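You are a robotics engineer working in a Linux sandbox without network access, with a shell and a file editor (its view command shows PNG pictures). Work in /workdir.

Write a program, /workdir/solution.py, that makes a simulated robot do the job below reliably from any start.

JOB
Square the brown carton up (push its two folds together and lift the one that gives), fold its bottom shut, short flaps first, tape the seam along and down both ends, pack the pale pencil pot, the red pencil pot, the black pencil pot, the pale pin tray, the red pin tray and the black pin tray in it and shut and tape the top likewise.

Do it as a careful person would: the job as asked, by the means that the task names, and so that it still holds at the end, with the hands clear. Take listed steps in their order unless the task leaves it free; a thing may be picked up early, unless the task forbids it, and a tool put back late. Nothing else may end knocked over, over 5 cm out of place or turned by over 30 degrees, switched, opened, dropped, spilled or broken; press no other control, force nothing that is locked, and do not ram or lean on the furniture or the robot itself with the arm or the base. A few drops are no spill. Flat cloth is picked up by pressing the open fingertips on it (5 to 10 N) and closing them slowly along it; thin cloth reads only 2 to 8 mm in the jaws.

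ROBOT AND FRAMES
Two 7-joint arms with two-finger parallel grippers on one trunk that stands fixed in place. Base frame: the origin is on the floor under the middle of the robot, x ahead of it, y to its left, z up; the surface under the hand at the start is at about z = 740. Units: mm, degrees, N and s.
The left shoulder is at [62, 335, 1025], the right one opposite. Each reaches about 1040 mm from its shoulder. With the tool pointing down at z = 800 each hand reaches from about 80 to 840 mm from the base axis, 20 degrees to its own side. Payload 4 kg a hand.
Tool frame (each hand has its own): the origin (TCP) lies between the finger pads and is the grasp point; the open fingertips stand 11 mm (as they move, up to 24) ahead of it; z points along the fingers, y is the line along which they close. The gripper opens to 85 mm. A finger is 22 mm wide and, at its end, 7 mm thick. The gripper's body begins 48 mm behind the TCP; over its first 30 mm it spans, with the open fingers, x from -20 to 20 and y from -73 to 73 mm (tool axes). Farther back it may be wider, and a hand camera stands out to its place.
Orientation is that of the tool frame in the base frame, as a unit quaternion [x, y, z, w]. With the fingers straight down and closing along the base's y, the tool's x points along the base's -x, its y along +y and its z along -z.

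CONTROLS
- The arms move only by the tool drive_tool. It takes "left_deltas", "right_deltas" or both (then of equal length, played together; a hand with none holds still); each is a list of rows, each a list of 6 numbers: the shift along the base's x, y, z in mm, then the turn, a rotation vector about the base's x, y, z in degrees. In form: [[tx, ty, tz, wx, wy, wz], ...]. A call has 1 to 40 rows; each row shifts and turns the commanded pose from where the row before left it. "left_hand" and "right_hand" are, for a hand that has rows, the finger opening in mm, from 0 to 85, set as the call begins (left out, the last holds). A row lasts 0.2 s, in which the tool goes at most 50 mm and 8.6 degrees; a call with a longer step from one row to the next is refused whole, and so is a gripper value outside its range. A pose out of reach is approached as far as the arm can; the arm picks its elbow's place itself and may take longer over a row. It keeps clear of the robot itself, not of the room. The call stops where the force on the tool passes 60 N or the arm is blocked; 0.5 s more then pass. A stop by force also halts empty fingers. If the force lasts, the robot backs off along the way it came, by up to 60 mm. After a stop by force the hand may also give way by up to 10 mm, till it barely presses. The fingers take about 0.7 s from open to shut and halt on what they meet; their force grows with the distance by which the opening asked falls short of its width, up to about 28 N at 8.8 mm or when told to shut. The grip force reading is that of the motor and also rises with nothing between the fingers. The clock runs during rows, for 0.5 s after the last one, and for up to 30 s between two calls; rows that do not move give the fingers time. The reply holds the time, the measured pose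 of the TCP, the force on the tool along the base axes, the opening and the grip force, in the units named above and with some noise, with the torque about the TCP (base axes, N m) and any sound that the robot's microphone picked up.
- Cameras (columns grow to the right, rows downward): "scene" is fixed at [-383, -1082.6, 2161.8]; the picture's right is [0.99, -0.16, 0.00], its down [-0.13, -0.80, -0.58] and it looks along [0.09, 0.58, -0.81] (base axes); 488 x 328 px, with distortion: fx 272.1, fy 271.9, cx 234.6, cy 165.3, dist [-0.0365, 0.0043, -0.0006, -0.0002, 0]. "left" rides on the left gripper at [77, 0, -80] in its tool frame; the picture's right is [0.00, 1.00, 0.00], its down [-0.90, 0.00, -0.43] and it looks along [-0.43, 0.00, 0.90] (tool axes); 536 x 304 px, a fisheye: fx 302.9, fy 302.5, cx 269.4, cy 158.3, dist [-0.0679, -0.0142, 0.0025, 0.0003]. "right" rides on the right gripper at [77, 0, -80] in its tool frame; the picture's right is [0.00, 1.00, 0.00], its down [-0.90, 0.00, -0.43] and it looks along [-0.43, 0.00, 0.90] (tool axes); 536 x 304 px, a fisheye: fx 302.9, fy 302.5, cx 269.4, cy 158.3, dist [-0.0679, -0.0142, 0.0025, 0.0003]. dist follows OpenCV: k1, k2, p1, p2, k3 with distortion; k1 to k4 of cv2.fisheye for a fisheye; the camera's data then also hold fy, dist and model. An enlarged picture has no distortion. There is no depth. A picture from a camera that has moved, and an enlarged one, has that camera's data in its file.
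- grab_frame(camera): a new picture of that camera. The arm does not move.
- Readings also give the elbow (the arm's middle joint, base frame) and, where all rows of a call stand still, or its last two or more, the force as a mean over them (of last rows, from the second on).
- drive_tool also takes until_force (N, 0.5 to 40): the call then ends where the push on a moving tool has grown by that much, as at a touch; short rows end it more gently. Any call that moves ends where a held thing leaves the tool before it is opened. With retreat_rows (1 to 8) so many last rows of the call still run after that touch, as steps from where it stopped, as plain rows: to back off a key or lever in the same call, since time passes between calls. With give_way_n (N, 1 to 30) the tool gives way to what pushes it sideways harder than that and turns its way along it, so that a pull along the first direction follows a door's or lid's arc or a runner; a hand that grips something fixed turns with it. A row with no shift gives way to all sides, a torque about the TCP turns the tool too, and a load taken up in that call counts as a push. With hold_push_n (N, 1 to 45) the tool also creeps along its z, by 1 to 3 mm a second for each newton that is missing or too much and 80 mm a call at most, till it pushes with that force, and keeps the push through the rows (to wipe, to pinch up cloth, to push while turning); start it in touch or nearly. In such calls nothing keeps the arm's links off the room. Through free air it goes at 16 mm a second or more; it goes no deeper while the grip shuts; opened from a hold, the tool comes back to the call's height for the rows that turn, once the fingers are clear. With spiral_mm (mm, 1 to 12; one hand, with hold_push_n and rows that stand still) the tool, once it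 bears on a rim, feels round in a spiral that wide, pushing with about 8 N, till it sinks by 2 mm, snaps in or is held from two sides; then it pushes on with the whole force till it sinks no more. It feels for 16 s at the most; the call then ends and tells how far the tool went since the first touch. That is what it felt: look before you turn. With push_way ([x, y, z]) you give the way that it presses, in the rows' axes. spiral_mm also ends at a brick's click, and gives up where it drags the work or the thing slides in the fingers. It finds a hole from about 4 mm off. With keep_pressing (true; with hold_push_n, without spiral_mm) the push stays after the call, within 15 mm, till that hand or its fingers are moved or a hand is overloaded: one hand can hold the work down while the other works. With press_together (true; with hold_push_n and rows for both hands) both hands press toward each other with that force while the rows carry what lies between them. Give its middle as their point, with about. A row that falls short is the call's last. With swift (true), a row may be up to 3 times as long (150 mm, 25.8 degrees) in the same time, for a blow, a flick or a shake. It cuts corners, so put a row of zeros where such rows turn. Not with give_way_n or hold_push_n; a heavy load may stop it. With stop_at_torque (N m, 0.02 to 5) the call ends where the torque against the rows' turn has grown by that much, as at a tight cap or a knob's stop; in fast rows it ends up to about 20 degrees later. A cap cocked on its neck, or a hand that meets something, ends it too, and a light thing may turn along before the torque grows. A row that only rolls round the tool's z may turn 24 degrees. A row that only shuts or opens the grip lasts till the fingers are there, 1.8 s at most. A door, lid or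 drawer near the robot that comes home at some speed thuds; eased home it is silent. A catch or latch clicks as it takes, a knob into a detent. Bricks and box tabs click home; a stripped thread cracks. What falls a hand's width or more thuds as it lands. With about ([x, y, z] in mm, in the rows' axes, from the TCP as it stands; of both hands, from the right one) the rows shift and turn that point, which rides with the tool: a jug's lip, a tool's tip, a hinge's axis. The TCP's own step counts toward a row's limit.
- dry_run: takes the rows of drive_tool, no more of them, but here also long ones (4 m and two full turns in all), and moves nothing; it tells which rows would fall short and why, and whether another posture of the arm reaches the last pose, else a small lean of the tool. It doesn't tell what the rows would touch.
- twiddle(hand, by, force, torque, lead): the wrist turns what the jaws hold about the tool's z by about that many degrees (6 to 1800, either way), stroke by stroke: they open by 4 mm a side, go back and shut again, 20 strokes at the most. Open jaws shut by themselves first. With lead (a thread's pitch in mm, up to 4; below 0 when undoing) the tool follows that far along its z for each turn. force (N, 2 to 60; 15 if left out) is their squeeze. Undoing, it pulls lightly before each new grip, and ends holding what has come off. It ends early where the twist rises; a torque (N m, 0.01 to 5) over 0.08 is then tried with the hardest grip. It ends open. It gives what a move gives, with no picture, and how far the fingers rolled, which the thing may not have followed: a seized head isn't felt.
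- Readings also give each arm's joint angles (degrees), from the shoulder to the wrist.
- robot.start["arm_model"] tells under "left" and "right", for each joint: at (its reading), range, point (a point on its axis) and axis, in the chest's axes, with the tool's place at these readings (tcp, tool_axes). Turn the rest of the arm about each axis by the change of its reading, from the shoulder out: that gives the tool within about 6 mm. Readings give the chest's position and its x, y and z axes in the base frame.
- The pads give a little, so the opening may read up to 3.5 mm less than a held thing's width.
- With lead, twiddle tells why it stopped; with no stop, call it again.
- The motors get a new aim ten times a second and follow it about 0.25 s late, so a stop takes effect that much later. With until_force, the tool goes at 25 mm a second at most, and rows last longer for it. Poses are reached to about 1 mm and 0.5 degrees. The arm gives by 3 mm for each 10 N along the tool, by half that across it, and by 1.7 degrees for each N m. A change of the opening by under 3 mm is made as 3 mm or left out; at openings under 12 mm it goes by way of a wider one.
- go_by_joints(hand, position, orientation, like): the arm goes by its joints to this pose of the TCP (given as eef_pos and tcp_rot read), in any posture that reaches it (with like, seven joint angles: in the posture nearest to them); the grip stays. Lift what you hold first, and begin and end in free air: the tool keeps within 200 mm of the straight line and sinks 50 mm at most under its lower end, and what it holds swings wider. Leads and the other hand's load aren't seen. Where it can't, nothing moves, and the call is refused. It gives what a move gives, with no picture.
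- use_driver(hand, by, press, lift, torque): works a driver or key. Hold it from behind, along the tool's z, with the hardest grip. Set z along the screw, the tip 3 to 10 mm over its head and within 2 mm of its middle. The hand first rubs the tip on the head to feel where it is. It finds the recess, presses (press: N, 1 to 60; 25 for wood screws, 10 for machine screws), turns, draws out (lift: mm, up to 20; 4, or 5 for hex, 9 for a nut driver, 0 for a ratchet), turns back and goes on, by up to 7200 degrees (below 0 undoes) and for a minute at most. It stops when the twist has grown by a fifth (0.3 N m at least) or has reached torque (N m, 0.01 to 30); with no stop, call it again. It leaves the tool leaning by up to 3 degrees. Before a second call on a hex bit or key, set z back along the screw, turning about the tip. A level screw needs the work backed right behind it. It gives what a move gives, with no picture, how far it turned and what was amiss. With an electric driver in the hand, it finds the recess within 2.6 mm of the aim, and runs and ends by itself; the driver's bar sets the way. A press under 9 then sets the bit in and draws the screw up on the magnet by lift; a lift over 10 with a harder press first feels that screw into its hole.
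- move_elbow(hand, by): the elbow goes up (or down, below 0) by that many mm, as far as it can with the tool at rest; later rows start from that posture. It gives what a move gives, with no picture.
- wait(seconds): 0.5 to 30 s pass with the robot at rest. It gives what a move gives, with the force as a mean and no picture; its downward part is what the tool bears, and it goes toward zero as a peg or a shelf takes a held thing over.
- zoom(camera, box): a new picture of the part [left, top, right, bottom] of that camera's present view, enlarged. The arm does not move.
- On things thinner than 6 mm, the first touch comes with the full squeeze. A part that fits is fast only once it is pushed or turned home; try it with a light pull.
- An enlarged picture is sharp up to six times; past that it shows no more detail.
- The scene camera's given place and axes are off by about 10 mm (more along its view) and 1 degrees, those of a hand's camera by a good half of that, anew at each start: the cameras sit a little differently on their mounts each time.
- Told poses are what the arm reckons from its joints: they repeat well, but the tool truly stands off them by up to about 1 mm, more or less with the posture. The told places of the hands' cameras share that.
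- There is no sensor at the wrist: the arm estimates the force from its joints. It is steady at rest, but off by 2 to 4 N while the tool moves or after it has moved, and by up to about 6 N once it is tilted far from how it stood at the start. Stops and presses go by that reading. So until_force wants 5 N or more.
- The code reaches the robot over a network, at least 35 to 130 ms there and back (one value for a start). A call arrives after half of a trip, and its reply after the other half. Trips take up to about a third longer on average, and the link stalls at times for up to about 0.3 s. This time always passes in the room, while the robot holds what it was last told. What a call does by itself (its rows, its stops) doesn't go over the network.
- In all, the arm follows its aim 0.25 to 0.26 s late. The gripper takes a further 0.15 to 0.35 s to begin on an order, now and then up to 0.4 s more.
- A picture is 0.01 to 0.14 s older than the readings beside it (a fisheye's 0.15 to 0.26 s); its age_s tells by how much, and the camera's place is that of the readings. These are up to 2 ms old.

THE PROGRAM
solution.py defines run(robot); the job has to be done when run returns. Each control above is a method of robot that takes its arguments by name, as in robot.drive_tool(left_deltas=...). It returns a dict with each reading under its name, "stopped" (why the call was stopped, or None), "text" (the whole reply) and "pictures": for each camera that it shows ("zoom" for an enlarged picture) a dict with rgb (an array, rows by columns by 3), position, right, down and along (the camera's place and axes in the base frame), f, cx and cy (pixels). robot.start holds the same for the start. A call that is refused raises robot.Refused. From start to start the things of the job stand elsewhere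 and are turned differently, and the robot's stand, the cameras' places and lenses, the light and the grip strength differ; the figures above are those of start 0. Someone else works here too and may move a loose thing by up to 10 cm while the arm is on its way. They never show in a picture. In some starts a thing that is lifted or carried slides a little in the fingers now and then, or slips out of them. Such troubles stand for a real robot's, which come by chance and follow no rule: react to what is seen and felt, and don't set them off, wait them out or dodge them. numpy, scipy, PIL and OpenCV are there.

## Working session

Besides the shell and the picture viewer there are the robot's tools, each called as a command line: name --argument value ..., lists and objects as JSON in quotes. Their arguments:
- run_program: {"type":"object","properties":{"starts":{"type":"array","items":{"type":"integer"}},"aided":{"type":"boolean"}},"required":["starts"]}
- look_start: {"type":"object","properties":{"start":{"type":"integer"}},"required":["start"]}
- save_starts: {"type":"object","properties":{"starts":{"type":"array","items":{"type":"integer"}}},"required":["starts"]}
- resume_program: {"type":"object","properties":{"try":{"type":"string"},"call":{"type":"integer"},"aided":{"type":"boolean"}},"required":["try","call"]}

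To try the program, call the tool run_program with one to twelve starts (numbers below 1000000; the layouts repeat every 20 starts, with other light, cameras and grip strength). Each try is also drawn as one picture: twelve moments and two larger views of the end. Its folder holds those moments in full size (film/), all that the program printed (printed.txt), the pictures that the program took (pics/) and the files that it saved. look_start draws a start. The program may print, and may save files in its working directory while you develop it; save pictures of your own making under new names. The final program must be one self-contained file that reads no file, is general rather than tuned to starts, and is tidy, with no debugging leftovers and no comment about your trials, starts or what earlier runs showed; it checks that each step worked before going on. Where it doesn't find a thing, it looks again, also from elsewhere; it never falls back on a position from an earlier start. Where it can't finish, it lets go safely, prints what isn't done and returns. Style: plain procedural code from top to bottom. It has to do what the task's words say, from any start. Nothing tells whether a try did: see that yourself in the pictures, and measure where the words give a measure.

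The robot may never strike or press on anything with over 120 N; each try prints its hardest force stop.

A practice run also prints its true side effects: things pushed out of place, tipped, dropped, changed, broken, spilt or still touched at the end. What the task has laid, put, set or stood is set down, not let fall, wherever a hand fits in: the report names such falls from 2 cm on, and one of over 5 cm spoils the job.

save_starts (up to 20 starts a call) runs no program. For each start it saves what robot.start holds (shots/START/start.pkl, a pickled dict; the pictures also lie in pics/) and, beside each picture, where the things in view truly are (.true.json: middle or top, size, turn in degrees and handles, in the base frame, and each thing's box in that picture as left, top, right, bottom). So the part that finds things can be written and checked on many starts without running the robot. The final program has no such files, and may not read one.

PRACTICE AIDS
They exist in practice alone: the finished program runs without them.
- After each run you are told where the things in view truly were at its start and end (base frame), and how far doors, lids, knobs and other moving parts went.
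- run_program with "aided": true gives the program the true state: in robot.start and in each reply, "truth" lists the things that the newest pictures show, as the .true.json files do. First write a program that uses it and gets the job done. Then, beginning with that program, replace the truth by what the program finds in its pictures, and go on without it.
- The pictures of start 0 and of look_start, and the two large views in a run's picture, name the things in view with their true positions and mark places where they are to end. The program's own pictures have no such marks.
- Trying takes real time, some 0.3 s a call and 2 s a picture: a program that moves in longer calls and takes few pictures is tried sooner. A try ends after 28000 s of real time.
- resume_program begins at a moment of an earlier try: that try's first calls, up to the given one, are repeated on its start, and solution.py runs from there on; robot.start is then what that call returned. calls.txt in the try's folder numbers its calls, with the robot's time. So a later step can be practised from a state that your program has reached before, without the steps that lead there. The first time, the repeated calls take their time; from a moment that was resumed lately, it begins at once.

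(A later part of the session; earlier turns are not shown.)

```bash
cd /workdir; cat s/c_see.py
```

```text
# ---------------------------------------------------------------- shapes of the things
# A shape is a list of convex solids, each given by its corner points. A thing's place is
# x, y and yaw; for the squared carton its skew and the angles of its eight flaps follow.

def carton_frame(name, place):
    """The squared carton's middle and its axes: u, across the seam, and along the tube."""
    u, v = heading(place[2])
    if name == 'lying carton':
        return np.array([*place[:2], TABLE + 3 + 80 * cos(place[3])]), np.column_stack([u, UP, -v])
    height = HALF_HEIGHT + (FLAP - 1 if name == 'inverted carton' else 2)
    return np.array([*place[:2], TABLE + height]), np.column_stack([u, v, UP])


def carton_shape(name, place):
    middle, axes = carton_frame(name, place)
    u, across, tube = axes.T
    across, end = across * cos(place[3]) + u * sin(place[3]), u * cos(place[3]) - across * sin(place[3])
    solids = [middle + block((-HALF_LENGTH, HALF_LENGTH), (-HALF_WIDTH, HALF_WIDTH),
                             (-HALF_HEIGHT, HALF_HEIGHT)) @ np.array([u, across, tube])]
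    walls = [(s * HALF_LENGTH * u, s * end, 77 * across, -4) for s in (-1, 1)]
    walls += [(s * HALF_WIDTH * across, s * axes[:, 1], 108 * u, 0) for s in (-1, 1)]
    for angle, (way, (wall, out, half, drop)) in zip(place[4:], product((tube, -tube), walls)):
        flap = FLAP * (way * cos(angle) - out * sin(angle))
        solids.append(middle + wall + way * (HALF_HEIGHT + drop)
                      + block((-1, 1), (0, 1), (-3, 0)) @ np.array([half, flap, out * cos(angle) + way * sin(angle)]))
    return solids


def shape(name, place):
    if name in ITEMS:
        length, width, height = ITEMS[name]
        solids = [block((-length / 2, length / 2), (-width / 2, width / 2), (0, height))]
    elif name == 'flat carton':
        solids = [block((-190, 190), (-46, 46), (0, 9)), block((-187, 187), (-129, 129), (0, 9))]
    elif name == 'tape gun':
        solids = [drum(*HUB[:2], 54, (5, 53)), block((-153, -23), (-28, -6), (15, 43)),
                  drum(*ROLLER[:2], 12, (4, 54))]
    elif name == 'leaflet':
        solids = [np.vstack([block((-210, 210), (-97, 97), (0,)), block((-210, 210), (0,), (265,))])]
    else:
        return carton_shape(name, place)
    return [solid @ turn(UP, place[2]).T + [*place[:2], TABLE] for solid in solids]


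# ---------------------------------------------------------------- pictures

def ramp(value, low, high):
    return np.clip((value - low) / (high - low), 0, 1)


def read_picture(hand, picture, hands):
    """A picture with its colours taken relative to the table's, and the hands masked out."""
    rgb = picture['rgb'].astype(np.float32) + 2
    red, green, blue = rgb.transpose(2, 0, 1)
    table = (green > 1.2 * red) & (blue > 1.08 * red) & (green > 40)
    if table.mean() > 0.1 or hand not in now.table_colour:
        now.table_colour[hand] = np.median(rgb[table], axis=0)
    rgb /= now.table_colour[hand]
    red, green, blue = cv2.GaussianBlur(rgb, (0, 0), 0.6).transpose(2, 0, 1)
    shot = SimpleNamespace(hand=hand, hands=hands, picture=picture, rgb=rgb, warm=np.log(2 * red / (green + blue)),
                           yellow=np.log(green / blue), light=np.log((red + green + blue) / 3), solids=None)
    hidden = np.zeros(rgb.shape[:2], np.uint8)
    eye, axes = camera(shot)
    for name, ((position, rotation), gap) in hands.items():
        for solid in hand_blocks(gap) + (now.load if now.held and name == now.holder else []):
            corners = solid @ rotation.T + position
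            ahead = (corners - eye) @ axes[:, 2] > 15
            if ahead.sum() >= 4:
                cv2.fillConvexPoly(hidden, cv2.convexHull(project(shot, corners[ahead]).astype(np.int32)), 1)
    shot.clear = 1 - cv2.dilate(hidden, np.ones((15, 15))).astype(np.float32)
    return shot


def camera(shot, mount=None):
    """The camera's place and axes, put right by the error of its mount."""
    mount = now.mount[shot.hand] if mount is None else mount
    axes = np.column_stack([shot.picture[k] for k in ('right', 'down', 'along')])
    return shot.picture['position'] + axes @ mount[:3], axes @ spin(mount[3:])


def project(shot, points, mount=None):
    eye, axes = camera(shot, mount)
    lens, local = shot.picture, (points - eye) @ axes
    radius = np.hypot(local[..., 0], local[..., 1]) + 1e-9
    angle = np.minimum(np.arctan2(radius, local[..., 2]), 1.4)
    bent = angle * np.polyval([*lens['dist'][::-1], 1], angle ** 2)
    return local[..., :2] * (bent / radius)[..., None] * [lens['f'], lens['fy']] + [lens['cx'], lens['cy']]


def sample(image, pixels):
    return cv2.remap(np.asarray(image, np.float32), pixels.astype(np.float32), None, cv2.INTER_LINEAR)


def colour_of(name, shot):
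    """How much each pixel looks like the thing, from 0 to 1."""
    warm, light = shot.warm, shot.light
    if name == 'table':
        return ramp(warm, 0.32, 0.2) * ramp(shot.yellow, -0.2, -0.12)
    if name == 'leaflet':
        return ramp(warm, 0.22, 0.3) * ramp(warm, 0.55, 0.45) * ramp(light, 0.1, 0.35)
    if name == 'tape gun':
        return ramp(warm, 0.85, 1.0)
    if 'carton' in name:
        return ramp(warm, 0.5, 0.62) * ramp(warm, 1.15, 0.95)
    if 'red' in name:
        return ramp(warm, 0.85, 1.1) * ramp(shot.yellow, 0.65, 0.5)
    if 'pale' in name:
        return ramp(warm, 0.35, 0.48) * ramp(warm, 0.8, 0.68) * ramp(light, 0.05, 0.4)
    return ramp(warm, 0.28, 0.42) * ramp(warm, 1.0, 0.8) * ramp(light, -0.1, -0.4)


# ---------------------------------------------------------------- finding things

def level_map(shots, name, height, middle, span, cell):
    """A level cut through the scene: the colour's mean and its greatest value over the shots."""
    steps = np.arange(-span, span + cell / 2, cell)
    grid = np.stack(np.broadcast_arrays(middle[0] + steps[None], middle[1] + steps[:, None], height), -1)
    pixels = [project(shot, grid) for shot in shots]
    seen = np.array([sample(shot.clear, p) for shot, p in zip(shots, pixels)])
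    values = seen * [sample(colour_of(name, shot), p) for shot, p in zip(shots, pixels)]
    return values.sum(0) / np.maximum(seen.sum(0), 1), values.max(0), grid


def search(name, shots, guess, span, swing):
    """Rough places of a thing, best first: its colour along its rim, with the table round it."""
    cell, rim = (2.5, 3) if name in ITEMS else (4, 3)
    solids = shape(name, np.r_[0, 0, 0, guess[3:]])
    solids = solids[:1] if name in SQUARED else solids
    height = TABLE if name == 'leaflet' else np.mean([solid[:, 2].max() for solid in solids])
    radius = int(np.linalg.norm(np.vstack(solids)[:, :2], axis=1).max() / cell) + 7
    colour, _, grid = level_map(shots, name, height, guess, span + radius * cell, cell)
    _, table, _ = level_map(shots, 'table', height, guess, span + radius * cell, cell)
    found = []
    for yaw in guess[2] + np.arange(-swing, swing + 1, 10 if name in ITEMS else 3):
        mask = np.zeros((2 * radius + 1,) * 2, np.uint8)
        for solid in solids:
            corners = (solid @ turn(UP, yaw).T)[:, :2] / cell + radius
            cv2.fillConvexPoly(mask, cv2.convexHull(np.round(corners * 16).astype(np.int32)), 1, shift=4)
        inner = mask - cv2.erode(mask, None, iterations=rim)
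        outer = cv2.dilate(mask, None, iterations=4) - cv2.dilate(mask, None, iterations=1)
        inside, outside = [cv2.matchTemplate(image.astype(np.float32), (band / band.sum()).astype(np.float32),
                                             cv2.TM_CCORR) for image, band in ((colour, inner), (table, outer))]
        score = inside * (0.2 + outside)
        row, column = np.unravel_index(score.argmax(), score.shape)
        found.append((score.max(), np.r_[grid[row + radius, column + radius, :2], yaw, guess[3:]]))
    found.sort(key=lambda entry: -entry[0])
    places = []
    for score, place in found:
        if score >= 0.65 * found[0][0] and all(np.abs(place - other).max() > 20 for other in places):
            places.append(place)
    return places[:3]


def outline(solids, shot):
    """Points on the silhouette, as weights of the solids' corners, and its outward normals."""
    corners = np.vstack(solids)
    eye, axes = camera(shot)
    ahead = unit(corners.mean(0) - eye)
    local = (corners - eye) @ tool_axes(ahead, axes[:, 0])
    flat = local[:, :2] / np.maximum(local[:, 2:], 20) * shot.picture['f']
    starts = np.cumsum([0] + [len(solid) for solid in solids])
    rings = [a + cv2.convexHull(flat[a:b].astype(np.float32), returnPoints=False)[:, 0]
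             for a, b in zip(starts, starts[1:])]
    first, second = np.concatenate(rings), np.concatenate([np.roll(ring, -1) for ring in rings])
    counts = np.maximum(1, np.linalg.norm(flat[second] - flat[first], axis=1) / 5).astype(int)
    share = np.concatenate([(np.arange(n) + 0.5) / n for n in counts])[:, None]
    first, second = np.repeat(first, counts), np.repeat(second, counts)
    weights = np.eye(len(corners))[first] * (1 - share) + np.eye(len(corners))[second] * share
    along = flat[second] - flat[first]
    beyond = weights @ flat + 2 * along[:, ::-1] * [1, -1] / (np.linalg.norm(along, axis=1)[:, None] + 1e-9)
    free = np.ones(len(weights), bool)
    for ring in rings:
        edges, offsets = flat[np.roll(ring, -1)] - flat[ring], beyond[:, None] - flat[ring]
        free &= (edges[:, 0] * offsets[..., 1] - edges[:, 1] * offsets[..., 0] < 0).any(1)
    points = weights[free] @ corners
    along = project(shot, points + 0.01 * (corners[second] - corners[first])[free]) - project(shot, points)
    return weights[free], along[:, ::-1] * [1, -1] / (np.linalg.norm(along, axis=1)[:, None] + 1e-9)


def find_edges(shot, inside, pixels, normals, reach):
    """Where, along each normal, the thing gives way to its background (nan: nowhere near)."""
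    steps = np.arange(-reach - 3, reach + 3.1, 0.5)
    lines = pixels[:, None] + steps[:, None] * normals[:, None]
    thing, clear = sample(inside, lines) > 0, sample(shot.clear, lines) > 0.99
    crossing = thing[:, 2:-7] & thing[:, 4:-5] & ~thing[:, 5:-4] & ~thing[:, 9:] & clear[:, :-9] & clear[:, 9:]
    rough = steps[4:-5][np.where(crossing, np.abs(steps[4:-5]), np.inf).argmin(1)] + 0.25
    rgb = sample(shot.rgb, lines)
    change = np.gradient(rgb.mean(2), axis=1) ** 2 + 4 * np.gradient(rgb[..., 0] - rgb[..., 1:].mean(2), axis=1) ** 2
    weight = change ** 1.5 * (np.abs(steps - rough[:, None]) < 2.6) + 1e-12
    middle = len(steps) // 2
    telling = clear[:, middle] & (crossing.any(1) | ~thing[:, middle - 5])
    return np.where(crossing.any(1), weight @ steps / weight.sum(1), np.nan), telling


def fit(model, guess, spread, shots, reaches=(10, 6, 3), inside=lambda shot: shot.warm - 0.28, mounts=None):
    """Fit a model's silhouette to the shots. Returns its values and how well the shots bear it out."""
    values = np.array(guess, float)
    for reach in reaches:
        matches, near, told, drawn = [], 0, 0, 0
        for shot in shots:
            solids = shot.solids or model(values)
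            weights, normals = outline(solids, shot)
            pixels = project(shot, weights @ np.vstack(solids))
            closeness = max(1, 500 / np.linalg.norm(np.vstack(solids).mean(0) - camera(shot)[0]))
            offsets, telling = find_edges(shot, inside(shot), pixels, normals, round(reach * closeness))
            good = np.isfinite(offsets)
            matches.append((shot, weights[good], normals[good], (pixels + offsets[:, None] * normals)[good]))
            near += (np.abs(offsets[good]) < 1.5 * closeness).sum()
            told += telling.sum()
            drawn += (sample(shot.clear, pixels[None]) > 0.99).sum()

        def misses(trial):
            corners = np.vstack(model(trial))
            errors = np.concatenate([((project(shot, w @ (np.vstack(shot.solids) if shot.solids else corners),
                                               mounts and trial[mounts[shot.hand]]) - edge) * n).sum(1)
                                     for shot, w, n, edge in matches])
            soft = reach / 4
            return np.r_[np.sign(errors) * soft * np.sqrt(np.log1p((errors / soft) ** 2)) / 2, (trial - guess) / spread]

        values = least_squares(misses, values, x_scale=spread, diff_step=None, max_nfev=8).x
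        for hand, columns in (mounts or {}).items():
            now.mount[hand] = values[columns]
    return values, near / max(told, 0.3 * drawn, 40)


def spread_of(name):
    """How far a thing's place may be from where it is expected."""
    return np.array([20.0, 20, 15] + ([8] + [15] * 4 + [3] * 4) * (name in SQUARED))


def locate(name, shots, guess, span=130, swing=45, trusted=True):
    """A thing's place from the shots, and how sure that is: first where it was, then round about."""
    def refine(place):
        return fit(lambda p: shape(name, p), place, spread_of(name), shots, (12, 8, 4, 3))
    results = [refine(guess)] if trusted else []
    if not results or results[0][1] < 0.75:
        results += [refine(place) for place in search(name, shots, np.array(guess, float), span, swing)]
    return max(results, key=lambda result: result[1])


def of_fingertips(shot):
    """The shot as one of the hand's own fingertips, whose place is known."""
    (position, rotation), gap = shot.hands[shot.hand]
    tips = [block((-11, 11), (s * gap / 2, s * (gap / 2 + 7)), tip_reach(gap) - np.array([14, 0])) for s in (-1, 1)]
    return SimpleNamespace(**vars(shot) | {'clear': np.ones_like(shot.clear),
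                                           'solids': [tip @ rotation.T + position for tip in tips]})


def calibrate(shots):
    """Fit the things and both cameras' mounts together, so that all the shots agree."""
    shots = shots + [of_fingertips(shot) for shot in shots]
    names = [name for name in now.places if name != 'leaflet']
    mounts = {hand: 3 * len(names) + 6 * i + np.arange(6) for i, hand in enumerate(HANDS)}

    def scene(values):
        return [solid for i, name in enumerate(names) for solid in shape(name, values[3 * i:3 * i + 3])]
    guess = np.r_[np.concatenate([now.places[name] for name in names]), now.mount['left'], now.mount['right']]
    spread = np.r_[np.tile([20, 20, 15], len(names)), np.tile([6, 6, 12, 1, 1, 1], 2)]
    values, agreement = fit(scene, guess, spread, shots, (12, 8, 5, 3), mounts=mounts)
    now.places.update({name: values[3 * i:3 * i + 3] for i, name in enumerate(names)})
    return agreement


def table_edges(shots):
    """The lines that bound the table's top."""
    _, seen, grid = level_map(shots, 'table', TABLE, (550, -200), 800, 8)
    _, patches, sizes, _ = cv2.connectedComponentsWithStats(
        cv2.morphologyEx((seen > 0.7).astype(np.uint8), cv2.MORPH_OPEN, np.ones((3, 3))))
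    areas = sizes[1:, cv2.CC_STAT_AREA]
    return ConvexHull(grid[np.isin(patches, 1 + np.flatnonzero(areas > 0.15 * areas.max()))][:, :2]).equations
```

```bash
cd /workdir; cat s/d_plan.py
```

```text
# ---------------------------------------------------------------- poses of the hands at their work

def holding_at(point, rotation, offset):
    """The pose that has the tool-frame offset at the point."""
    return point - rotation @ np.array(offset, float), rotation


def touching(point, normal, rotation, gap=0, finger=0):
    """The pose with the fingertips (or finger -1 or 1 alone) against a surface."""
    slope = np.abs(normal @ rotation)
    stand_off = 11 * slope[0] + (3.5 if finger else gap / 2 + 7) * slope[1]
    return holding_at(point + normal * stand_off, rotation, (0, finger * (gap / 2 + 3.5), tip_reach(gap)))


def view_pose(eye, target, picture_down):
    along = unit(np.subtract(target, eye))
    down = unit(picture_down - along * (picture_down @ along))
    return holding_at(np.array(eye, float), np.column_stack([np.cross(down, along), down, along]) @ CAMERA_AXES.T, CAMERA_AT)


def squaring_pose(hand, place, angle, apart=0):
    """Fingertips at a fold of the flat carton, its walls opened by angle; past square, it tips up."""
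    u = heading(place[2])[0]
    foot = np.array([*place[:2], TABLE]) + u * np.interp(angle, [10, 70], [30, 110])
    squeeze, tipped = np.interp(angle, [2, 10, 25, 60], [10, 8, 3, 1]) - apart, max(0, angle - 82) * 47 / 53
    wall = angle - tipped
    if hand == 'left':
        lean, overlap = np.interp(angle, [15, 80, 100], [6, 15, 28]), 0
        point = foot - u * (220 * cos(tipped) - squeeze + 3 * sin(wall)) + UP * (2.5 + 220 * sin(tipped))
    else:
        lean, overlap = np.interp(angle, [30, 80, 135], [10, -15, 0]), np.interp(angle, [25, 60], [0, 3])
        point = foot + u * (160 * cos(wall) - squeeze + 3 * sin(wall)) + UP * (3.1 + 160 * sin(wall))
    out = SIDE[hand] * u
    return holding_at(point, tool_axes(-UP * cos(lean) - out * sin(lean), out), (-11, 0, tip_reach(50) - overlap))


def carrying_path(hand, name, place, goal_name, goal, style):
    """A hand's path as it presses on an end wall, lifts the carton to goal and rolls it a quarter turn
    away from the robot."""
    lean, roll = style
    start, end = carton_frame(name, place)[0], carton_frame(goal_name, np.r_[goal[:3], 0])[0]
    u, v = heading(place[2])
    out, back = SIDE[hand] * u, UP * cos(roll) - v * sin(roll)
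    rotation = tool_axes(-out * sin(lean) - back * cos(lean), back)
    spot = 110 * out + (25 * UP if name == 'lying carton' else 8 * UP - 25 * v)

    def pose(share, height, stand_off):
        rolled = turn(UP, share * (goal[2] - place[2])) @ turn(u, -90 * share)
        middle = np.r_[(start + share * (end - start))[:2], height]
        return holding_at(middle + rolled @ (spot + out * stand_off), rolled @ rotation, (11, 0, tip_reach(85)))
    return ([pose(0, start[2], 28), pose(0, start[2], -4)] + [pose(s, TABLE + 235, -4) for s in np.linspace(0, 1, 7)]
            + [pose(1, end[2] + 15, -4), pose(1, end[2], -4), pose(1, end[2], 28)])


def top_of(name):
    """The middle of the standing carton's top, at the height of the long flaps' hinges, and u and v."""
    middle, axes = carton_frame(name, now.places[name])
    return middle + HALF_HEIGHT * UP, axes[:, 0], axes[:, 1]


def flap_face(top, out, short, angle, reach):
    """A point of an upper flap, reach from its hinge and folded in by angle, and its outer normal."""
    hinge = top + (112 * out - 4 * UP if short else 82 * out)
    return hinge + reach * (UP * cos(angle) - out * sin(angle)), out * cos(angle) + UP * sin(angle)


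def gun_grip(slant):
    """The hand's pose on the handle in the gun's frame, slanted back from the roll's axle."""
    return np.array([-50.0, -17, 2]), tool_axes([sin(slant), 0, -cos(slant)], np.array([1.0, 0, 0]))


def on_lying_gun(place, grip):
    rotation = turn(UP, place[2])
    return np.array([*place[:2], GUN_HEIGHT]) + rotation @ grip[0], rotation @ grip[1]


def on_taping_gun(roller, u, pitch, grip):
    """The hand's pose with the gun's roller at that point and its handle pitched up from -u."""
    nose, back = u * cos(pitch) - UP * sin(pitch), u * sin(pitch) + UP * cos(pitch)
    rotation = np.column_stack([nose, back, np.cross(nose, back)])
    return roller + rotation @ (grip[0] - ROLLER), rotation @ grip[1]


def rolling_pose(point, normal, u, pitch, grip, force):
    """The hand's pose that presses the roller on the point, allowing for how the arm and the grip give."""
    lever = on_taping_gun(0, u, pitch, grip)[0] / 145
    give = force * (0.35 * normal + np.cross(np.cross(lever, normal), lever))
    return on_taping_gun(point + 12 * normal - give, u, pitch, grip)


def item_grip(name):
    """The hand's pose astride a wall of a pot or tray, in a frame under the thing's middle that is turned
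    like the carton it will stand in, and that frame's place in the carton."""
    column = list(ITEMS).index(name) % 3
    row, toward_middle = (44, -6) if ITEMS[name] is POT else (-31, 12)
    position = np.array([(23, 23, -23)[column], toward_middle, ITEMS[name][2] - 20 + tip_reach(0)])
    floor = (8, 4, 8)[column]
    return (position, tool_axes(-UP, np.array([0, toward_middle, 0]))), np.array([(-64, -4, 64)[column], row, floor])


def item_path(name, quarter, goal=None):
    """From above a pot or tray, gripped by one of its walls, to its place in the carton or to goal on the table."""
    (grip, slot), place, carton = item_grip(name), now.places[name], now.places['upright carton']
    at_table, in_carton = turn(UP, place[2] + 90 * quarter), turn(UP, carton[2])
    pick = np.array([*place[:2], TABLE]) + at_table @ grip[0], at_table @ grip[1]
    if goal is None:
        put = np.array([*carton[:2], TABLE]) + in_carton @ (slot + grip[0]), in_carton @ grip[1]
    else:
        put = shifted(pick, np.r_[goal[:2] - place[:2], 0])
    low, high = 85 * UP, (2 * HALF_HEIGHT + FLAP + 25) * UP
    clear_of_leaflet = shifted(pick, [min(0, put[0][0] + 60 - pick[0][0]), 0, 0])
    path = [shifted(pick, 100 * UP), pick, shifted(pick, low)]
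    if goal is not None:
        return path + [shifted(clear_of_leaflet, low), shifted(put, low), put]
    way = (clear_of_leaflet[0] - [*carton[:2], 0]) * [1, 1, 0]
    if np.linalg.norm(way) > 240:
        beside = shifted(clear_of_leaflet, 240 * unit(way) - way)
        path += [shifted(clear_of_leaflet, low), shifted(beside, low)]
    return path + [shifted(path[-1], high - low), shifted(put, high), put]


# ---------------------------------------------------------------- choosing places and grips

def skin(solids):
    """Points spread over the solids' surfaces."""
    points = []
    for solid in solids:
        if len(solid) == 8:
            edges = solid[[4, 2, 1]] - solid[0]
            grid = block(*[np.linspace(0, 1, min(9, int(np.linalg.norm(edge) / 22) + 2)) for edge in edges])
            solid = solid[0] + grid[(grid % 1 == 0).any(1)] @ edges
        points.append(solid)
    return np.vstack(points)


def hand_skin(poses, gap):
    points = skin(hand_blocks(gap))
    return np.vstack([points @ rotation.T + position for position, rotation in poses])


def obstacles(places):
    """The bounding planes of each solid of these things."""
    return [np.unique(ConvexHull(solid).equations.round(3), axis=0)
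            for name, place in places.items() for solid in shape(name, place)]


def others(*names):
    return {name: place for name, place in now.places.items() if name not in names}


def clearance(points, planes):
    return min((points @ plane[:, :3].T + plane[:, 3]).max(1).min() for plane in planes)


def crowding(points, planes, room):
    """A cost that is 0 with room to spare and leaps at a touch."""
    clear = clearance(points, planes)
    return (4 * max(0, 1 - clear / room)) ** 2 + 50 * (clear < 1)


def stretch(hand, poses):
    """A cost for poses that bring the wrist too near the shoulder or too far from it."""
    spans = [np.linalg.norm(position - WRIST * rotation[:, 2] - SHOULDER[hand]) for position, rotation in poses]
    return (max(0, 285 - min(spans), max(spans) - 700) / 10) ** 2


def overhang(points):
    """How far the points reach past the table's edge."""
    return (points[:, :2] @ now.table_edges[:, :2].T + now.table_edges[:, 2]).max()


def cheapest(options, preference, *costs):
    """The option with the least sum of its preference and costs, and that sum. Cheap costs come first."""
    queue = sorted((preference(option), 0, i) for i, option in enumerate(options))
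    while queue[0][1] < len(costs):
        total, counted, i = queue.pop(0)
        insort(queue, (total + costs[counted](options[i]), counted + 1, i))
    return options[queue[0][2]], queue[0][0]


def between(first, second, count=5):
    return np.linspace(first, second, count)


def parking_place():
    """Where the gun is easy to take up and out of the carton's way, as near its own place as may be."""
    gun, carton = now.places['tape gun'], now.places['flat carton']
    planes = obstacles(others('tape gun'))
    at_fold = hand_skin([squaring_pose('right', carton, 2, 45)], 50)
    start_room = min(15, clearance(skin(shape('tape gun', gun)), planes))

    def in_the_way(place):
        body = skin(shape('tape gun', place))
        return ((max(0, body[:, 1].max() + 480) / 25) ** 2 + (max(0, overhang(body) + 15) / 4) ** 2
                + crowding(at_fold, obstacles({'tape gun': place}), 10) + crowding(body, planes, 25))

    def sliding(place):
        room = clearance(skin([s for p in between(gun, place) for s in shape('tape gun', p)]), planes)
        return max(0, start_room - 2 - room) ** 2

    def taking(place):
        pose = on_lying_gun(place, gun_grip(50))
        return best_posture('right', [shifted(pose, 320 * UP), pose])[1] / 2
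    options = [gun + shift for shift in product(range(-40, 161, 40), range(0, -201, -40), range(0, 46, 15))]
    return cheapest(options, lambda p: (p != gun).any() * (1.5 + np.linalg.norm((p - gun) / [150, 150, 60])),
                    in_the_way, sliding, taking)[0]


def squared_place(flat):
    """Where the carton will lie on its side once it is squared."""
    return np.r_[flat[:2] + 18 * heading(flat[2])[0][:2], flat[2], 12, np.zeros(8)]


def squaring_place():
    """The nearest place for the flat carton where the fingers get at both folds, and after that at both ends."""
    carton, planes = now.places['flat carton'], obstacles(others('flat carton'))
    start_room = min(10, clearance(skin(shape('flat carton', carton)), planes))

    def paths(place):
        return {hand: [squaring_pose(hand, place, 2, 16)] + [squaring_pose(hand, place, a) for a in (40, 82, 135)]
                for hand in HANDS}

    def lifting(place):
        ends = 'lying carton', squared_place(place), 'inverted carton', place
        return sum(min(stretch(hand, carrying_path(hand, *ends, style)[:3]) for style in STYLES) for hand in HANDS)

    def sliding(place):
        room = clearance(skin([s for p in between(carton, place) for s in shape('flat carton', p)]), planes)
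        return max(0, start_room - 2 - room) ** 2 + (max(0, overhang(skin(shape('flat carton', place))) - 25) / 5) ** 2
    options = [carton + shift for shift in product(range(-60, 61, 15), range(-120, 91, 15), (-20, -10, 0, 10))]
    return cheapest(options, lambda p: (p != carton).any() * (2 + np.linalg.norm((p - carton) / [40, 40, 10])),
                    lambda p: crowding(hand_skin(sum(paths(p).values(), []), 50), planes, 6), lifting, sliding,
                    lambda p: sum(best_posture(hand, path)[1] for hand, path in paths(p).items()) / 4)[0]


def carrying_style(hand, name, place, goal_name, goal, planes):
    """How the hand best leans and rolls to take the carton to goal, and the cost of that."""
    def path(style):
        return carrying_path(hand, name, place, goal_name, goal, style)
    return cheapest(STYLES, lambda style: (58 - style[0]) / 10 + stretch(hand, path(style)),
                    lambda style: crowding(hand_skin(path(style)[:2] + path(style)[-2:], 85), planes, 12),
                    lambda style: best_posture(hand, path(style)[1::3] + path(style)[-1:])[1] / 2)


def carton_at(x, y, yaw, upper=(0, 0, 0, 0), lower=(0, 0, 0, 0)):
    return np.array([x, y, yaw, 0, *upper, *lower], float)


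def resting_place(goal):
    """Where the carton lies on its side on its way to standing upright at goal."""
    return carton_at(*goal[:2] + 35 * heading(goal[2])[1][:2], goal[2], lower=goal[8:])


def taping_reach(place):
    """The cost of taping there: at the left end the right wrist lies far across, near the mast and the left arm."""
    u, v = heading(place[2])
    wrist = place[:2] - (460 * u + 190 * v)[:2]
    return ((max(0, 110 - wrist[0]) / 25) ** 2 + (max(0, wrist[1] - 80) / 45) ** 2
            + ((place[0] - 450) / 110) ** 2 + ((place[1] + 300) / 150) ** 2 + ((place[2] + 73) / 20) ** 2)


def work_place(name, goal_name):
    """Where to stand the carton: free all round, fit for taping, and where the hands can take it."""
    place, things = now.places[name], others(name)
    planes, leaflet = obstacles(things), obstacles({'leaflet': things['leaflet']})
    gun_home = obstacles({'tape gun': now.gun_home})
    gun_hand = hand_skin([on_lying_gun(now.gun_home, gun_grip(0))], 45)
    upright = goal_name == 'upright carton'

    def footing(goal):
        body = skin(shape(goal_name, goal))
        above = skin([block((-190, 190), (-170, 170), (75, 200))]) @ turn(UP, goal[2]).T + carton_frame(goal_name, goal)[0]
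        cost = taping_reach(goal) + crowding(body, planes, 50 if upright else 25) + crowding(above, leaflet, 15)
        if upright:
            cost += crowding(skin(shape('lying carton', resting_place(goal))), planes, 15)
            cost += crowding(body, gun_home, 10) + crowding(gun_hand, obstacles({goal_name: goal}), 8)
        return cost + max(0, overhang(body) + 20) ** 2

    def carrying(goal):
        stops = [(name, place)] + [('lying carton', resting_place(goal))] * upright + [(goal_name, goal)]
        return sum(carrying_style(hand, *first, *second, planes)[1]
                   for first, second in zip(stops, stops[1:]) for hand in HANDS) / 2
    options = [carton_at(*p, lower=(90 * upright,) * 4)
               for p in product(range(340, 601, 20), range(-420, -59, 20), (-90, -80, -70, -60))]
    options = sorted(sorted(options, key=taping_reach)[:600], key=footing)
    return cheapest([goal for yaw in (-90, -80, -70, -60) for goal in [o for o in options if o[2] == yaw][:3]],
                    footing, carrying)[0]


def packing_choice(name):
    """The hand and the wall to grip that do best for a pot or tray. Where no hand reaches both the thing
    and the carton, also a place where the left hand leaves it for the right."""
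    place, planes = now.places[name], obstacles(others(name))
    quarters = range(4) if ITEMS[name] is POT else (1, 3)

    def choice(hands, goal):
        return cheapest([(hand, quarter, goal) for hand in hands for quarter in quarters],
                        lambda option: stretch(option[0], item_path(name, *option[1:])),
                        lambda option: crowding(hand_skin(item_path(name, *option[1:])[:3], 24), planes, 8),
                        lambda option: best_posture(option[0], item_path(name, *option[1:]))[1])

    def footing(goal):
        body = skin(shape(name, goal))
        return crowding(body, planes, 50) + max(0, overhang(body) + 40) ** 2
    direct = choice(HANDS, None)
    if direct[1] < 10:
        return direct[0]
    goals = [np.r_[x, y, place[2]] for x in range(280, 561, 20) for y in range(-140, 201, 20)]
    relay = choice(['left'], cheapest(goals, lambda goal: np.linalg.norm(goal[:2] - [420, 0]) / 60, footing)[0])
    return relay[0] if relay[1] + 6 < direct[1] else direct[0]
```

```bash
cd /workdir; cat s/e_job.py
```

```text
# ---------------------------------------------------------------- looking

def shoot(hand):
    picture = now.robot.grab_frame(camera=hand)['pictures'][hand]
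    return read_picture(hand, picture, {h: (pose_of(h), gap_of(h)) for h in HANDS})


def shoot_from(views):
    """A shot from each of the hands' poses."""
    travel(views, 85)
    shots = []
    for poses in zip(*views.values()):
        move({hand: [pose] for hand, pose in zip(views, poses)}, rest=1, give=40)
        shots += [shoot(hand) for hand in views]
    return shots


def survey():
    """Find the table and all the things on it, and calibrate the cameras on them."""
    views = {}
    for hand, middle in (('left', 120), ('right', -380)):
        out = -SIDE[hand]
        views[hand] = [view_pose((x, middle + out * y, z), (to_x, middle + out * to_y, TABLE), -heading(-out * roll)[0])
                       for x, y, z, to_x, to_y, roll in ((420, -60, 1170, 480, 40, 70), (470, 0, 1340, 490, 0, 0),
                                                         (440, 60, 1170, 480, -80, -80), (460, 0, 1170, 420, -70, 0))]
    shots = shoot_from(views)
    regions = {'flat carton': ((470, -260, -90), 280, 45), 'tape gun': ((480, -550, 0), 280, 75),
               'leaflet': ((740, -240, -90), 280, 36)}
    regions.update({name: ((480, 140, 0), 400, 45 if size is POT else 90) for name, size in ITEMS.items()})
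    now.places = {name: search(name, shots, np.array(region[0], float), *region[1:])[0] for name, region in regions.items()}
    calibrate(shots)
    found = {name: locate(name, shots, *region, trusted=False) for name, region in regions.items()}
    now.places = {name: place for name, (place, sure) in found.items()}
    calibrate(shots)
    now.table_edges = table_edges(shots)
    for name, (place, sure) in found.items():
        if sure < (0.4 if name == 'leaflet' else SURE):
            look_at(name, HANDS if name in ('flat carton', 'leaflet') else ['left' if place[1] > -200 else 'right'])
    now.gun_home = now.places['tape gun']


def views_of(place, hands, offsets):
    """Each hand's view of a place from its own side; offsets are outward, away from the robot, and up."""
    u, v = heading(place[2] if len(place) > 3 else -90)
    middle = np.array([*place[:2], TABLE + 60])
    return {hand: [view_pose(middle + SIDE[hand] * out * u + away * v + up * UP, middle - 25 * v, -v)
                   for out, away, up in offsets] for hand in hands}


def apart(first, second):
    return np.linalg.norm((first - second)[:3] * [1, 1, 2])


def glance(name, hands, tolerance=12):
    """Whether the hands, as they stand, see the thing still in its place. Its place is brought up to date."""
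    expected, shots = now.places[name], [shoot(hand) for hand in hands]
    place, sure = locate(name, shots, expected, 130, 90 if name in ITEMS else 45)
    report(name, place, sure, shots)
    if sure >= SURE:
        now.places[name] = place
    return sure >= GLIMPSED and apart(place, expected) < tolerance


def check_still(name, hands):
    """A last look before the fingers touch a thing."""
    expected = now.places[name]
    if not glance(name, hands):
        raise Failed(f'the {name} is no longer where it was')
    now.places[name] = expected


def look_for(guesses, hands=HANDS, offset=(210, -30, 400)):
    """Find a thing afresh by one of the guesses at its name and place, from further places if need be."""
    for offsets, span in (([offset], 130), ([(170, -90, 520), (260, 40, 460)], 250)):
        now.shots, found = shoot_from(views_of(guesses[0][1], hands, offsets)), []
        for name, guess in guesses:
            place, sure = locate(name, now.shots, guess, span, 180 if name == 'tape gun' else 90 if name in ITEMS else 45)
            report(name, place, sure, now.shots)
            found.append((sure, name, place))
            if sure > 0.85:
                break
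        sure, name, place = max(found, key=lambda entry: entry[0])
        if sure >= (0.4 if name == 'leaflet' else 0.72):
            now.places = others(*dict(guesses)) | {name: place}
            return name
    raise Failed(f'the {name} is not to be found')


def look_at(name, hands=HANDS):
    look_for([(name, now.places[name])], hands)


def come_near(name, plan, gap, height=1090):
    """Bring the hands to the start of the paths that plan gives, till the thing is seen to be still in place."""
    for _ in range(4):
        expected, paths = now.places[name], plan()
        travel(paths, gap, height)
        if glance(name, list(paths)):
            return
        if now.places[name] is expected:
            look_at(name, list(paths))
            if apart(now.places[name], expected) < 12:
                return travel(plan(), gap, height)
    raise Failed(f'the {name} does not stay in one place')


def become(name):
    """The carton has been given a new attitude: see that it has it."""
    if look_for(now.outcomes + [(name, now.places[name])]) == name:
        raise Failed('the carton has not come along')


# ---------------------------------------------------------------- the tape gun

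def take(name, hand, grip, width):
    """Shut the fingers, which should stop at that width."""
    opening = gap_of(hand)
    set_fingers(hand, 0)
    if not width[0] < gap_of(hand) < width[1]:
        set_fingers(hand, round(min(opening, 85)))
        raise Failed(f'the fingers missed the {name}')
    position, rotation = pose_of(hand)
    now.held, now.holder, now.grip = name, hand, grip
    now.load = [(solid - position) @ rotation for solid in shape(name, now.places[name])]


def grip_gun(slant, onward=[]):
    grip = gun_grip(slant)

    def path():
        pose = on_lying_gun(now.places['tape gun'], grip)
        return [shifted(pose, 30 * UP - 80 * pose[1][:, 2]), shifted(pose, 40 * UP), pose]
    come_near('tape gun', lambda: {'right': path() + [shifted(path()[-1], 150 * UP)] + onward}, 45)
    move({'right': path()[1:2]}, step=15, rest=1)
    if not glance('tape gun', ['right']):
        raise Failed('the tape gun is no longer under the hand')
    descend({'right': path()[1:]})
    take('tape gun', 'right', grip, (16, 27))


def release_gun(place):
    now.held, now.places['tape gun'] = None, place
    set_fingers('right', 45)
    move({'right': [shifted(now.aim['right'], 70 * UP)]}, step=20)


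def find_gun():
    if not glance('tape gun', ['right'], 50):
        look_at('tape gun', ['right'])


def slide_gun(goal):
    """Slide the gun along the table, if it is not there yet."""
    for _ in range(3):
        if np.linalg.norm((now.places['tape gun'] - goal) * [1, 1, 3]) < 15:
            return
        grip_gun(0)
        move({'right': [on_lying_gun(place, now.grip) for place in between(now.places['tape gun'], goal)]}, step=12, swing=4, rest=1)
        release_gun(goal)
        find_gun()
    raise Failed('the tape gun does not go where it should')


def check_grip():
    """See how the gun sits in the fingers, by the red hub of its roll."""
    (position, rotation), shot = pose_of('right'), shoot('right')

    def grip_at(change):
        return now.grip[0] + change[:3], spin(change[3:]) @ now.grip[1]

    def hub(change):
        grip = grip_at(change)
        return [position + (drum(*HUB[:2], 37.5, HUB[2:]) - grip[0]) @ grip[1] @ rotation.T]
    tape = shot.rgb[..., 1] - shot.rgb[..., 2]
    shot.clear[:] = 1
    shot.rgb, level = np.dstack([tape] * 3), 0.4 * np.percentile(np.append(tape[shot.warm > 0.9], 0.5), 80)
    change, sure = fit(hub, np.zeros(6), np.array([10, 1, 8, 1.5, 10, 1.5]), [shot], (16, 9, 4, 2), lambda _: level - tape)
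    report('grip', change, sure, [shot], hub(change))
    if sure < 0.5 or gap_of('right') < 16:
        raise Failed('the tape gun has turned in the fingers')
    now.grip = grip_at(change)


def carry_gun(path):
    """Take the gun to the start of the path, no higher than the things in between ask for."""
    planes, bulk = obstacles(others('tape gun')), skin(now.load + hand_blocks(22))

    def way(height):
        return [raised('right', now.aim['right'], height), raised('right', path[0], height), path[0]]

    def room(height):
        return clearance(np.vstack([bulk @ r.T + p for p, r in in_steps(way(height), 30, 10)]), planes)
    height = next((height for height in (860, 940, 1020, 1100) if room(height) > 20), 1200)
    report('height', None, height, [])
    if strain('right', np.array([now.last['right_joint angles']]), [now.aim['right']] + way(height) + path)[0] < 12:
        with suppress(OutOfReach):
            return move({'right': way(height)}, step=30, swing=6, rest=1)
    travel({'right': path}, height=1200)


def put_gun_down():
    place = now.places['tape gun']
    carry_gun([shifted(on_lying_gun(place, now.grip), rise * UP) for rise in (80, 0)])
    check_grip()
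    pose = on_lying_gun(place, now.grip)
    move({'right': [shifted(pose, 15 * UP)]}, step=20)
    move({'right': [shifted(pose, -4 * UP)]}, step=3, rest=1, touch=7)
    release_gun(place)
    find_gun()


# ---------------------------------------------------------------- squaring and turning the carton

def drag_flat_carton(goal):
    """Slide the flat carton with two fingertips pressed on its near flaps."""
    def pose(place, height):
        u, v = heading(place[2])
        return touching(np.array([*place[:2], TABLE + height]) + 60 * u - 85 * v, UP, tool_axes(-UP, v), 85)
    come_near('flat carton', lambda: {'right': [pose(now.places['flat carton'], 200), pose(goal, 3)]}, 85)
    start = now.places['flat carton']
    move({'right': [pose(start, 25)]})
    move({'right': [pose(start, 3)] + [pose(place, 3) for place in between(start, goal)] + [pose(goal, 25)]}, step=5, swing=2)
    now.places['flat carton'] = goal
    look_at('flat carton')


def square_up():
    """Push the folds together till the walls rise, bend them well past square, and let them come back."""
    def poses(angles, apart=0, rise=0):
        return {hand: [shifted(squaring_pose(hand, now.places['flat carton'], angle, apart), rise * UP) for angle in angles]
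                for hand in HANDS}

    def approach():
        for _ in range(2):
            goal = squaring_place()
            if np.array_equal(goal, now.places['flat carton']):
                break
            drag_flat_carton(goal)
        return {hand: poses([2], 16, 150)[hand] + way for hand, way in poses([2, 80, 135]).items()}
    if 'flat carton' not in now.places:
        return
    come_near('flat carton', approach, 50)
    move(poses([2], 16, 30), rest=1)
    if not glance('flat carton', HANDS):
        raise Failed('the flat carton is no longer between the hands')
    descend(poses([2], 16))
    now.outcomes = [('lying carton', squared_place(now.places['flat carton']))]
    move(poses([2]), step=3, give=15)
    move(poses(np.arange(4, 136, 2.5)), rest=4, give=15)
    move(poses(np.arange(132, 84, -2.5)), rest=1, give=15)
    move(poses([85], 40), step=8)
    become('flat carton')


def carry(name, goal_name, goal):
    """Take the carton between both hands to goal."""
    def paths():
        ends = name, now.places[name], goal_name, goal
        return {hand: carrying_path(hand, *ends, styles[hand]) for hand in HANDS}

    def approach():
        planes = obstacles(others(name))
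        styles.update({hand: carrying_style(hand, name, now.places[name], goal_name, goal, planes)[0] for hand in HANDS})
        return {hand: [shifted(path[0], 130 * UP)] + path for hand, path in paths().items()}
    styles = {}
    come_near(name, approach, 85)
    descend({hand: path[:1] for hand, path in paths().items()})
    now.outcomes = [(goal_name, goal)]
    for first, last, step in ((1, 2, 6), (2, 10, 18), (10, 11, 5), (11, 12, 6)):
        move({hand: path[first:last] for hand, path in paths().items()}, step=step, swing=5, give=12)
    become(name)


def stand_bottom_up():
    if 'lying carton' in now.places:
        carry('lying carton', 'inverted carton', work_place('lying carton', 'inverted carton'))


def stand_upright():
    if 'inverted carton' in now.places:
        now.packing_place = work_place('inverted carton', 'upright carton')
        carry('inverted carton', 'lying carton', resting_place(now.packing_place))
    if 'lying carton' in now.places:
        carry('lying carton', 'upright carton', now.packing_place)


# ---------------------------------------------------------------- the flaps

def with_flaps(name, *angles):
    return np.r_[now.places[name][:4], angles, now.places[name][8:]]


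def fold_flaps(name):
    """Fold the short flaps in and hold them, then fold the long flaps over them."""
    top, u, v = top_of(name)
    angles = dict(zip(('left', 'right', 'near', 'far'), now.places[name][4:8]))

    def leaning(angle, camera_side):
        return tool_axes(-UP * cos(angle) + u * sin(angle), camera_side)

    def short(hand, angle, stand_off=0, lean=-22):
        point, normal = flap_face(top + 26 * v, SIDE[hand] * u, True, angle,
                                  np.interp(angle, [55, 90], [64, 42 if hand == 'left' else 66]))
        point = point + normal * (1.5 + stand_off)
        if hand == 'left':
            return touching(point, normal, leaning(35, -u))
        return touching(point, normal, leaning(lean, v), 85, 1)

    def long(hand, angle, press=0):
        """A push on its face would shove the light carton along, so a long flap is taken down by its edge."""
        out = SIDE[hand] * v
        point, _ = flap_face(top + (-68 if hand == 'left' else 45) * u, out, False, angle,
                             FLAP - np.interp(angle, [10, 35, 70], [7, 2.5, 0]))
        point = point + (1.5 * abs(sin(angle)) - press) * UP + np.interp(angle, [0, 60, 90], [2, 3, 18]) * out
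        return touching(point, UP, leaning(35, v)) if hand == 'left' else touching(point, UP, leaning(0, v), 85)

    def fold_long(hand, start):
        over = shifted(long(hand, start), 28 * UP)
        move({hand: [raised(hand, now.aim[hand], over[0][2]), over]}, step=25)
        move({hand: [long(hand, start)]}, step=5, give=12)
        stopped = move({hand: [long(hand, angle) for angle in np.linspace(start, 90, 18)] + [long(hand, 90, 8)]},
                       step=8, rest=3, give=15, touch=35)
        report('fold', None, 0, [])
        if not stopped and force_on(hand)[2] < 6 or pose_of(hand)[0][2] > long(hand, 90)[0][2] + 6:
            raise Failed('a long flap has not come down')
    begin = min(angles['left'], angles['right'], 0)
    travel({hand: [shifted(short(hand, begin, 22), 70 * UP), short(hand, 95, lean=0), long(hand, 0), long(hand, 90)]
            for hand in HANDS}, 85)
    check_still(name, HANDS)
    set_fingers('left', 0)
    now.outcomes = [(name, with_flaps(name, *state)) for state in (
        (48, 48, angles['near'], angles['far']), (88, 88, 50, angles['far']), (88, 88, 50, 50))]
    if max(angles['near'], angles['far']) < 30:
        descend({hand: [short(hand, begin, 22)] for hand in HANDS})
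        move({hand: [short(hand, angle) for angle in np.linspace(begin - 5, 95, 16)] + [short(hand, 95, lean=0)]
              for hand in HANDS}, step=8, swing=4, give=12)
    fold_long('left', angles['near'])
    fold_long('right', angles['far'])
    move({hand: [shifted(now.aim[hand], 90 * UP)] for hand in HANDS}, step=12)
    look_for(now.outcomes[::-1])
    if now.places[name][4:6].min() < 65 or now.places[name][6:8].min() < 25:
        raise Failed('the flaps have sprung open')


def spread_long_flaps():
    """Bend both long flaps outward, so that a hand gets down between them."""
    name = 'upright carton'
    top, u, v = top_of(name)

    def inside(hand, angle):
        point, normal = flap_face(top, SIDE[hand] * v, False, angle, 66)
        return touching(point - 1.5 * normal, -normal, tool_axes(-UP * cos(30) - SIDE[hand] * u * sin(30), -v))
    travel({hand: [shifted(inside(hand, 22), 70 * UP), inside(hand, -42)] for hand in HANDS}, 0)
    check_still(name, HANDS)
    move({hand: [inside(hand, 22)] for hand in HANDS}, step=15)
    move({hand: [inside(hand, angle) for angle in np.linspace(15, -42, 12)] for hand in HANDS}, step=8, rest=2, give=12)
    move({hand: [inside(hand, -25), inside(hand, 0), shifted(inside(hand, 0), 60 * UP)] for hand in HANDS}, step=12)
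    look_for([(name, with_flaps(name, 0, 0, -16, -16))])


# ---------------------------------------------------------------- taping

def tape_is_on(name):
    """Whether the tape, by its colour or its sheen, shows all along the seam and well down both ends."""
    look_for([(name, with_flaps(name, 90, 90, 90, 90))], HANDS, (300, -30, 350))
    top, u, v = top_of(name)

    def shows(shot, line):
        pixels = project(shot, line[:, None] + np.outer([-10, 10, -48, 48], v))
        warmer, lighter = [sample(image, pixels) @ [0.5, 0.5, -0.5, -0.5] for image in (shot.warm, shot.light)]
        return warmer + np.maximum(lighter, 0) > 0.13
    seam = np.any([shows(shot, top + 2 * UP + between(-102 * u, 102 * u, 30)) for shot in now.shots], axis=0)
    ends = [shows(shot, top + SIDE[shot.hand] * 112 * u - between(10 * UP, 42 * UP, 10)) for shot in now.shots]
    report('tape', np.array([seam.mean(), *np.mean(ends, axis=1)]), 0, [])
    return seam.mean() > 0.9 and np.mean(ends, axis=1).min() > 0.75


def lay_tape(name):
    """One strip: up the right end, along the seam and down the left end, where it is torn off."""
    top, u, v = top_of(name)

    def on_wall(end, height, force, stand_off=0):
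        point = top + end * (111.5 + stand_off) * u + height * UP
        return rolling_pose(point, end * u, u, 122 if end > 0 else 26, now.grip, force)

    def on_top(along, pitch, force, stand_off=0):
        return rolling_pose(top + along * u + (2.5 + stand_off) * UP, UP, u, pitch, now.grip, force)

    def roll(*poses, step=5):
        now.heard = ''
        move({'right': poses}, step=step, swing=4, rest=2, give=20)
        report('roll', None, now.heard.count('rip'), [])
        if gap_of('right') > 28:
            raise Failed('the tape gun has twisted in the fingers')

    def press(pose_at, normal):
        """Set the roller down with the force that lays tape. Returns the stand-off at which it has it."""
        free, stand_off = force_on('right'), 0
        for _ in range(4):
            roll(pose_at(stand_off), step=3)
            missing = 8 - (force_on('right') - free) @ normal
            if abs(missing) < 1.5:
                return stand_off
            stand_off -= 1.1 * np.clip(missing, -5, 5)
        raise Failed('the roller does not find the carton')

    now.grip = gun_grip(50)
    way_in = [on_wall(1, 40, 0, 70), on_wall(1, -60, 8), on_top(0, 118, 8), on_top(0, 40, 8), on_wall(-1, -60, 8)]
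    grip_gun(50, way_in)
    carry_gun(way_in)
    check_grip()
    straddle = touching(top - 60 * u + 1.5 * UP, UP, tool_axes(-UP * cos(35) + u * sin(35), UP), 80)
    steady = touching(top - 60 * u + 62 * v + 1.5 * UP, UP, tool_axes(0.9 * u - 0.55 * v - UP, v))
    travel({'left': [shifted(straddle, 90 * UP), straddle, shifted(straddle, 40 * UP), shifted(steady, 40 * UP), steady]}, 80)
    check_still(name, ['left'])
    now.outcomes = [(name, with_flaps(name, 90, 90, 90, 90))]
    move({'left': [shifted(straddle, -17 * UP)]}, step=7, give=25)

    move({'right': [on_wall(1, -60, 0, 20)]}, step=25)
    roll(on_wall(1, -60, 0, 7))
    stand_off = press(lambda s: on_wall(1, -60, 8, s), u)
    roll(on_wall(1, -6, 8, stand_off))
    roll(on_top(110, 120, 0, 6), on_top(104, 118, 0, 6), step=3)
    stand_off = press(lambda s: on_top(104, 118, 8, s), UP)
    roll(on_top(0, 118, 8, stand_off))

    move({'left': [shifted(straddle, 40 * UP)]}, {'left': 85}, step=10)
    move({'left': [shifted(steady, 40 * UP), shifted(steady, 8 * UP)]}, {'left': 0}, step=20)
    move({'left': [shifted(steady, -17 * UP)]}, step=4, give=25)
    roll(*[on_top(0, pitch, 2, stand_off) for pitch in np.linspace(118, 40, 12)], step=45)
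    command('move_elbow', hand='right', by=200)
    check_grip()
    roll(on_top(0, 40, 8, stand_off), on_top(-101, 32, 8, stand_off))
    command('move_elbow', hand='right', by=200)
    roll(on_wall(-1, 8, 0, 2), on_wall(-1, 0, 0, 2), step=3)
    stand_off = press(lambda s: on_wall(-1, -8, 8, s - 6), -u)
    roll(on_wall(-1, -58, 8, stand_off - 6))
    roll(on_wall(-1, -40, 0, 95), step=8)

    move({'left': [shifted(steady, 40 * UP)]}, step=10)
    move({'left': [shifted(steady, 200 * UP + [0, 150, 0])]})
    move({'right': [on_wall(-1, 50, 0, 60), on_top(0, 50, 0, 50)]})
    put_gun_down()


def tape_seam(name):
    lay_tape(name)
    if not tape_is_on(name):
        raise Failed('the tape does not cover the seam and both ends')


# ---------------------------------------------------------------- packing

def shift_item(name):
    """Take a pot or tray by one of its walls and set it down in the carton, or on its way there."""
    carton, choice = 'upright carton', []

    def path():
        return item_path(name, *choice[1:])

    def approach():
        choice[:] = packing_choice(name)
        stand_by(other(choice[0]))
        return {choice[0]: path()}
    come_near(name, approach, 24, 1020)
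    hand, _, goal = choice
    move({hand: [shifted(path()[1], 35 * UP)]}, step=20, rest=1)
    if not glance(name, [hand], 8):
        raise Failed(f'the {name} is no longer under the hand')
    descend({hand: [shifted(path()[1], 30 * UP), path()[1]]})
    take(name, hand, (path()[1], None), (2, 9))
    move({hand: path()[2:-1]}, step=30, rest=1)
    expected = now.places[carton]
    if goal is None and glance(carton, [hand], 9):
        now.places[carton] = expected
    above, put = path()[-2:]
    move({hand: [above]})
    move({hand: [shifted(put, -4 * UP)]}, step=5, rest=1, touch=6, give=10)
    report('put', None, pose_of(hand)[0][2] - put[0][2], [])
    if pose_of(hand)[0][2] > put[0][2] + 22:
        raise Failed(f'the {name} does not go down into its place')
    now.held, now.places = None, others(name) | ({} if goal is None else {name: goal})
    set_fingers(hand, 15)
    move({hand: [shifted(now.aim[hand], 25 * UP)]}, step=8)
    move({hand: [above]}, step=25)


def pack(name):
    for _ in range(3):
        shift_item(name)
        if name not in now.places:
            return
    raise Failed(f'no hand reaches the carton with the {name}')


# ---------------------------------------------------------------- the job

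def withdraw():
    """After a mishap: give way to whatever presses, set down what is held, and take the hands up and aside."""
    for hand in HANDS:
        push = force_on(hand) * [1, 1, 0]
        if np.linalg.norm(push) > 7:
            move({hand: [shifted(now.aim[hand], 20 * unit(push))]}, step=8, give=np.inf)
    for hand in HANDS:
        move({hand: [shifted(now.aim[hand], 40 * UP)]}, step=10, give=np.inf)
        move({hand: [raised(hand, now.aim[hand], 1090)]}, step=25, rest=1, give=np.inf)
        now.aim[hand] = pose_of(hand)
    if now.held == 'tape gun':
        stand_by('left')
        put_gun_down()
    elif now.held:
        hand, pose = now.holder, now.grip[0]
        travel({hand: [shifted(pose, 40 * UP), pose]})
        move({hand: [shifted(pose, -4 * UP)]}, step=4, touch=6, give=10)
        now.held = None
        set_fingers(hand, 24)
    for hand in sorted(HANDS, key=lambda hand: SIDE[hand] * now.aim[hand][0][1] > 0):
        stand_by(hand)


def look_again():
    """Find the carton as it was, or as the step that went wrong may have left it."""
    look_for([(name, place) for name, place in now.places.items() if 'carton' in name] + now.outcomes)


def attempt(step):
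    """Do a step, over again where it goes wrong. Returns whether it is done."""
    now.outcomes = []
    for count in range(5):
        try:
            if count:
                withdraw()
                look_again()
            step()
            return True
        except (Failed, now.robot.Refused) as trouble:
            mishap(trouble)
    return False


def begin(robot):
    now.robot, now.last, now.held, now.heard = robot, robot.start, None, ''
    now.aim = {hand: pose_of(hand) for hand in HANDS}
    now.mount = {hand: np.zeros(6) for hand in HANDS}
    now.table_colour = {}
    read_arms(robot.start)


STEPS = [('find the things', survey),
         ('make room for the carton', lambda: slide_gun(parking_place())),
         ('square the carton up', square_up),
         ('stand it bottom up', stand_bottom_up),
         ('fold its bottom shut', lambda: fold_flaps('inverted carton')),
         ('tape its bottom', lambda: tape_seam('inverted carton')),
         ('stand it upright', stand_upright),
         ('open its top', spread_long_flaps),
         *[(f'pack the {name}', lambda name=name: pack(name)) for name in ITEMS],
         ('fold its top shut', lambda: fold_flaps('upright carton')),
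         ('tape its top', lambda: tape_seam('upright carton')),
         ('put the tape gun back', lambda: slide_gun(now.gun_home))]
```

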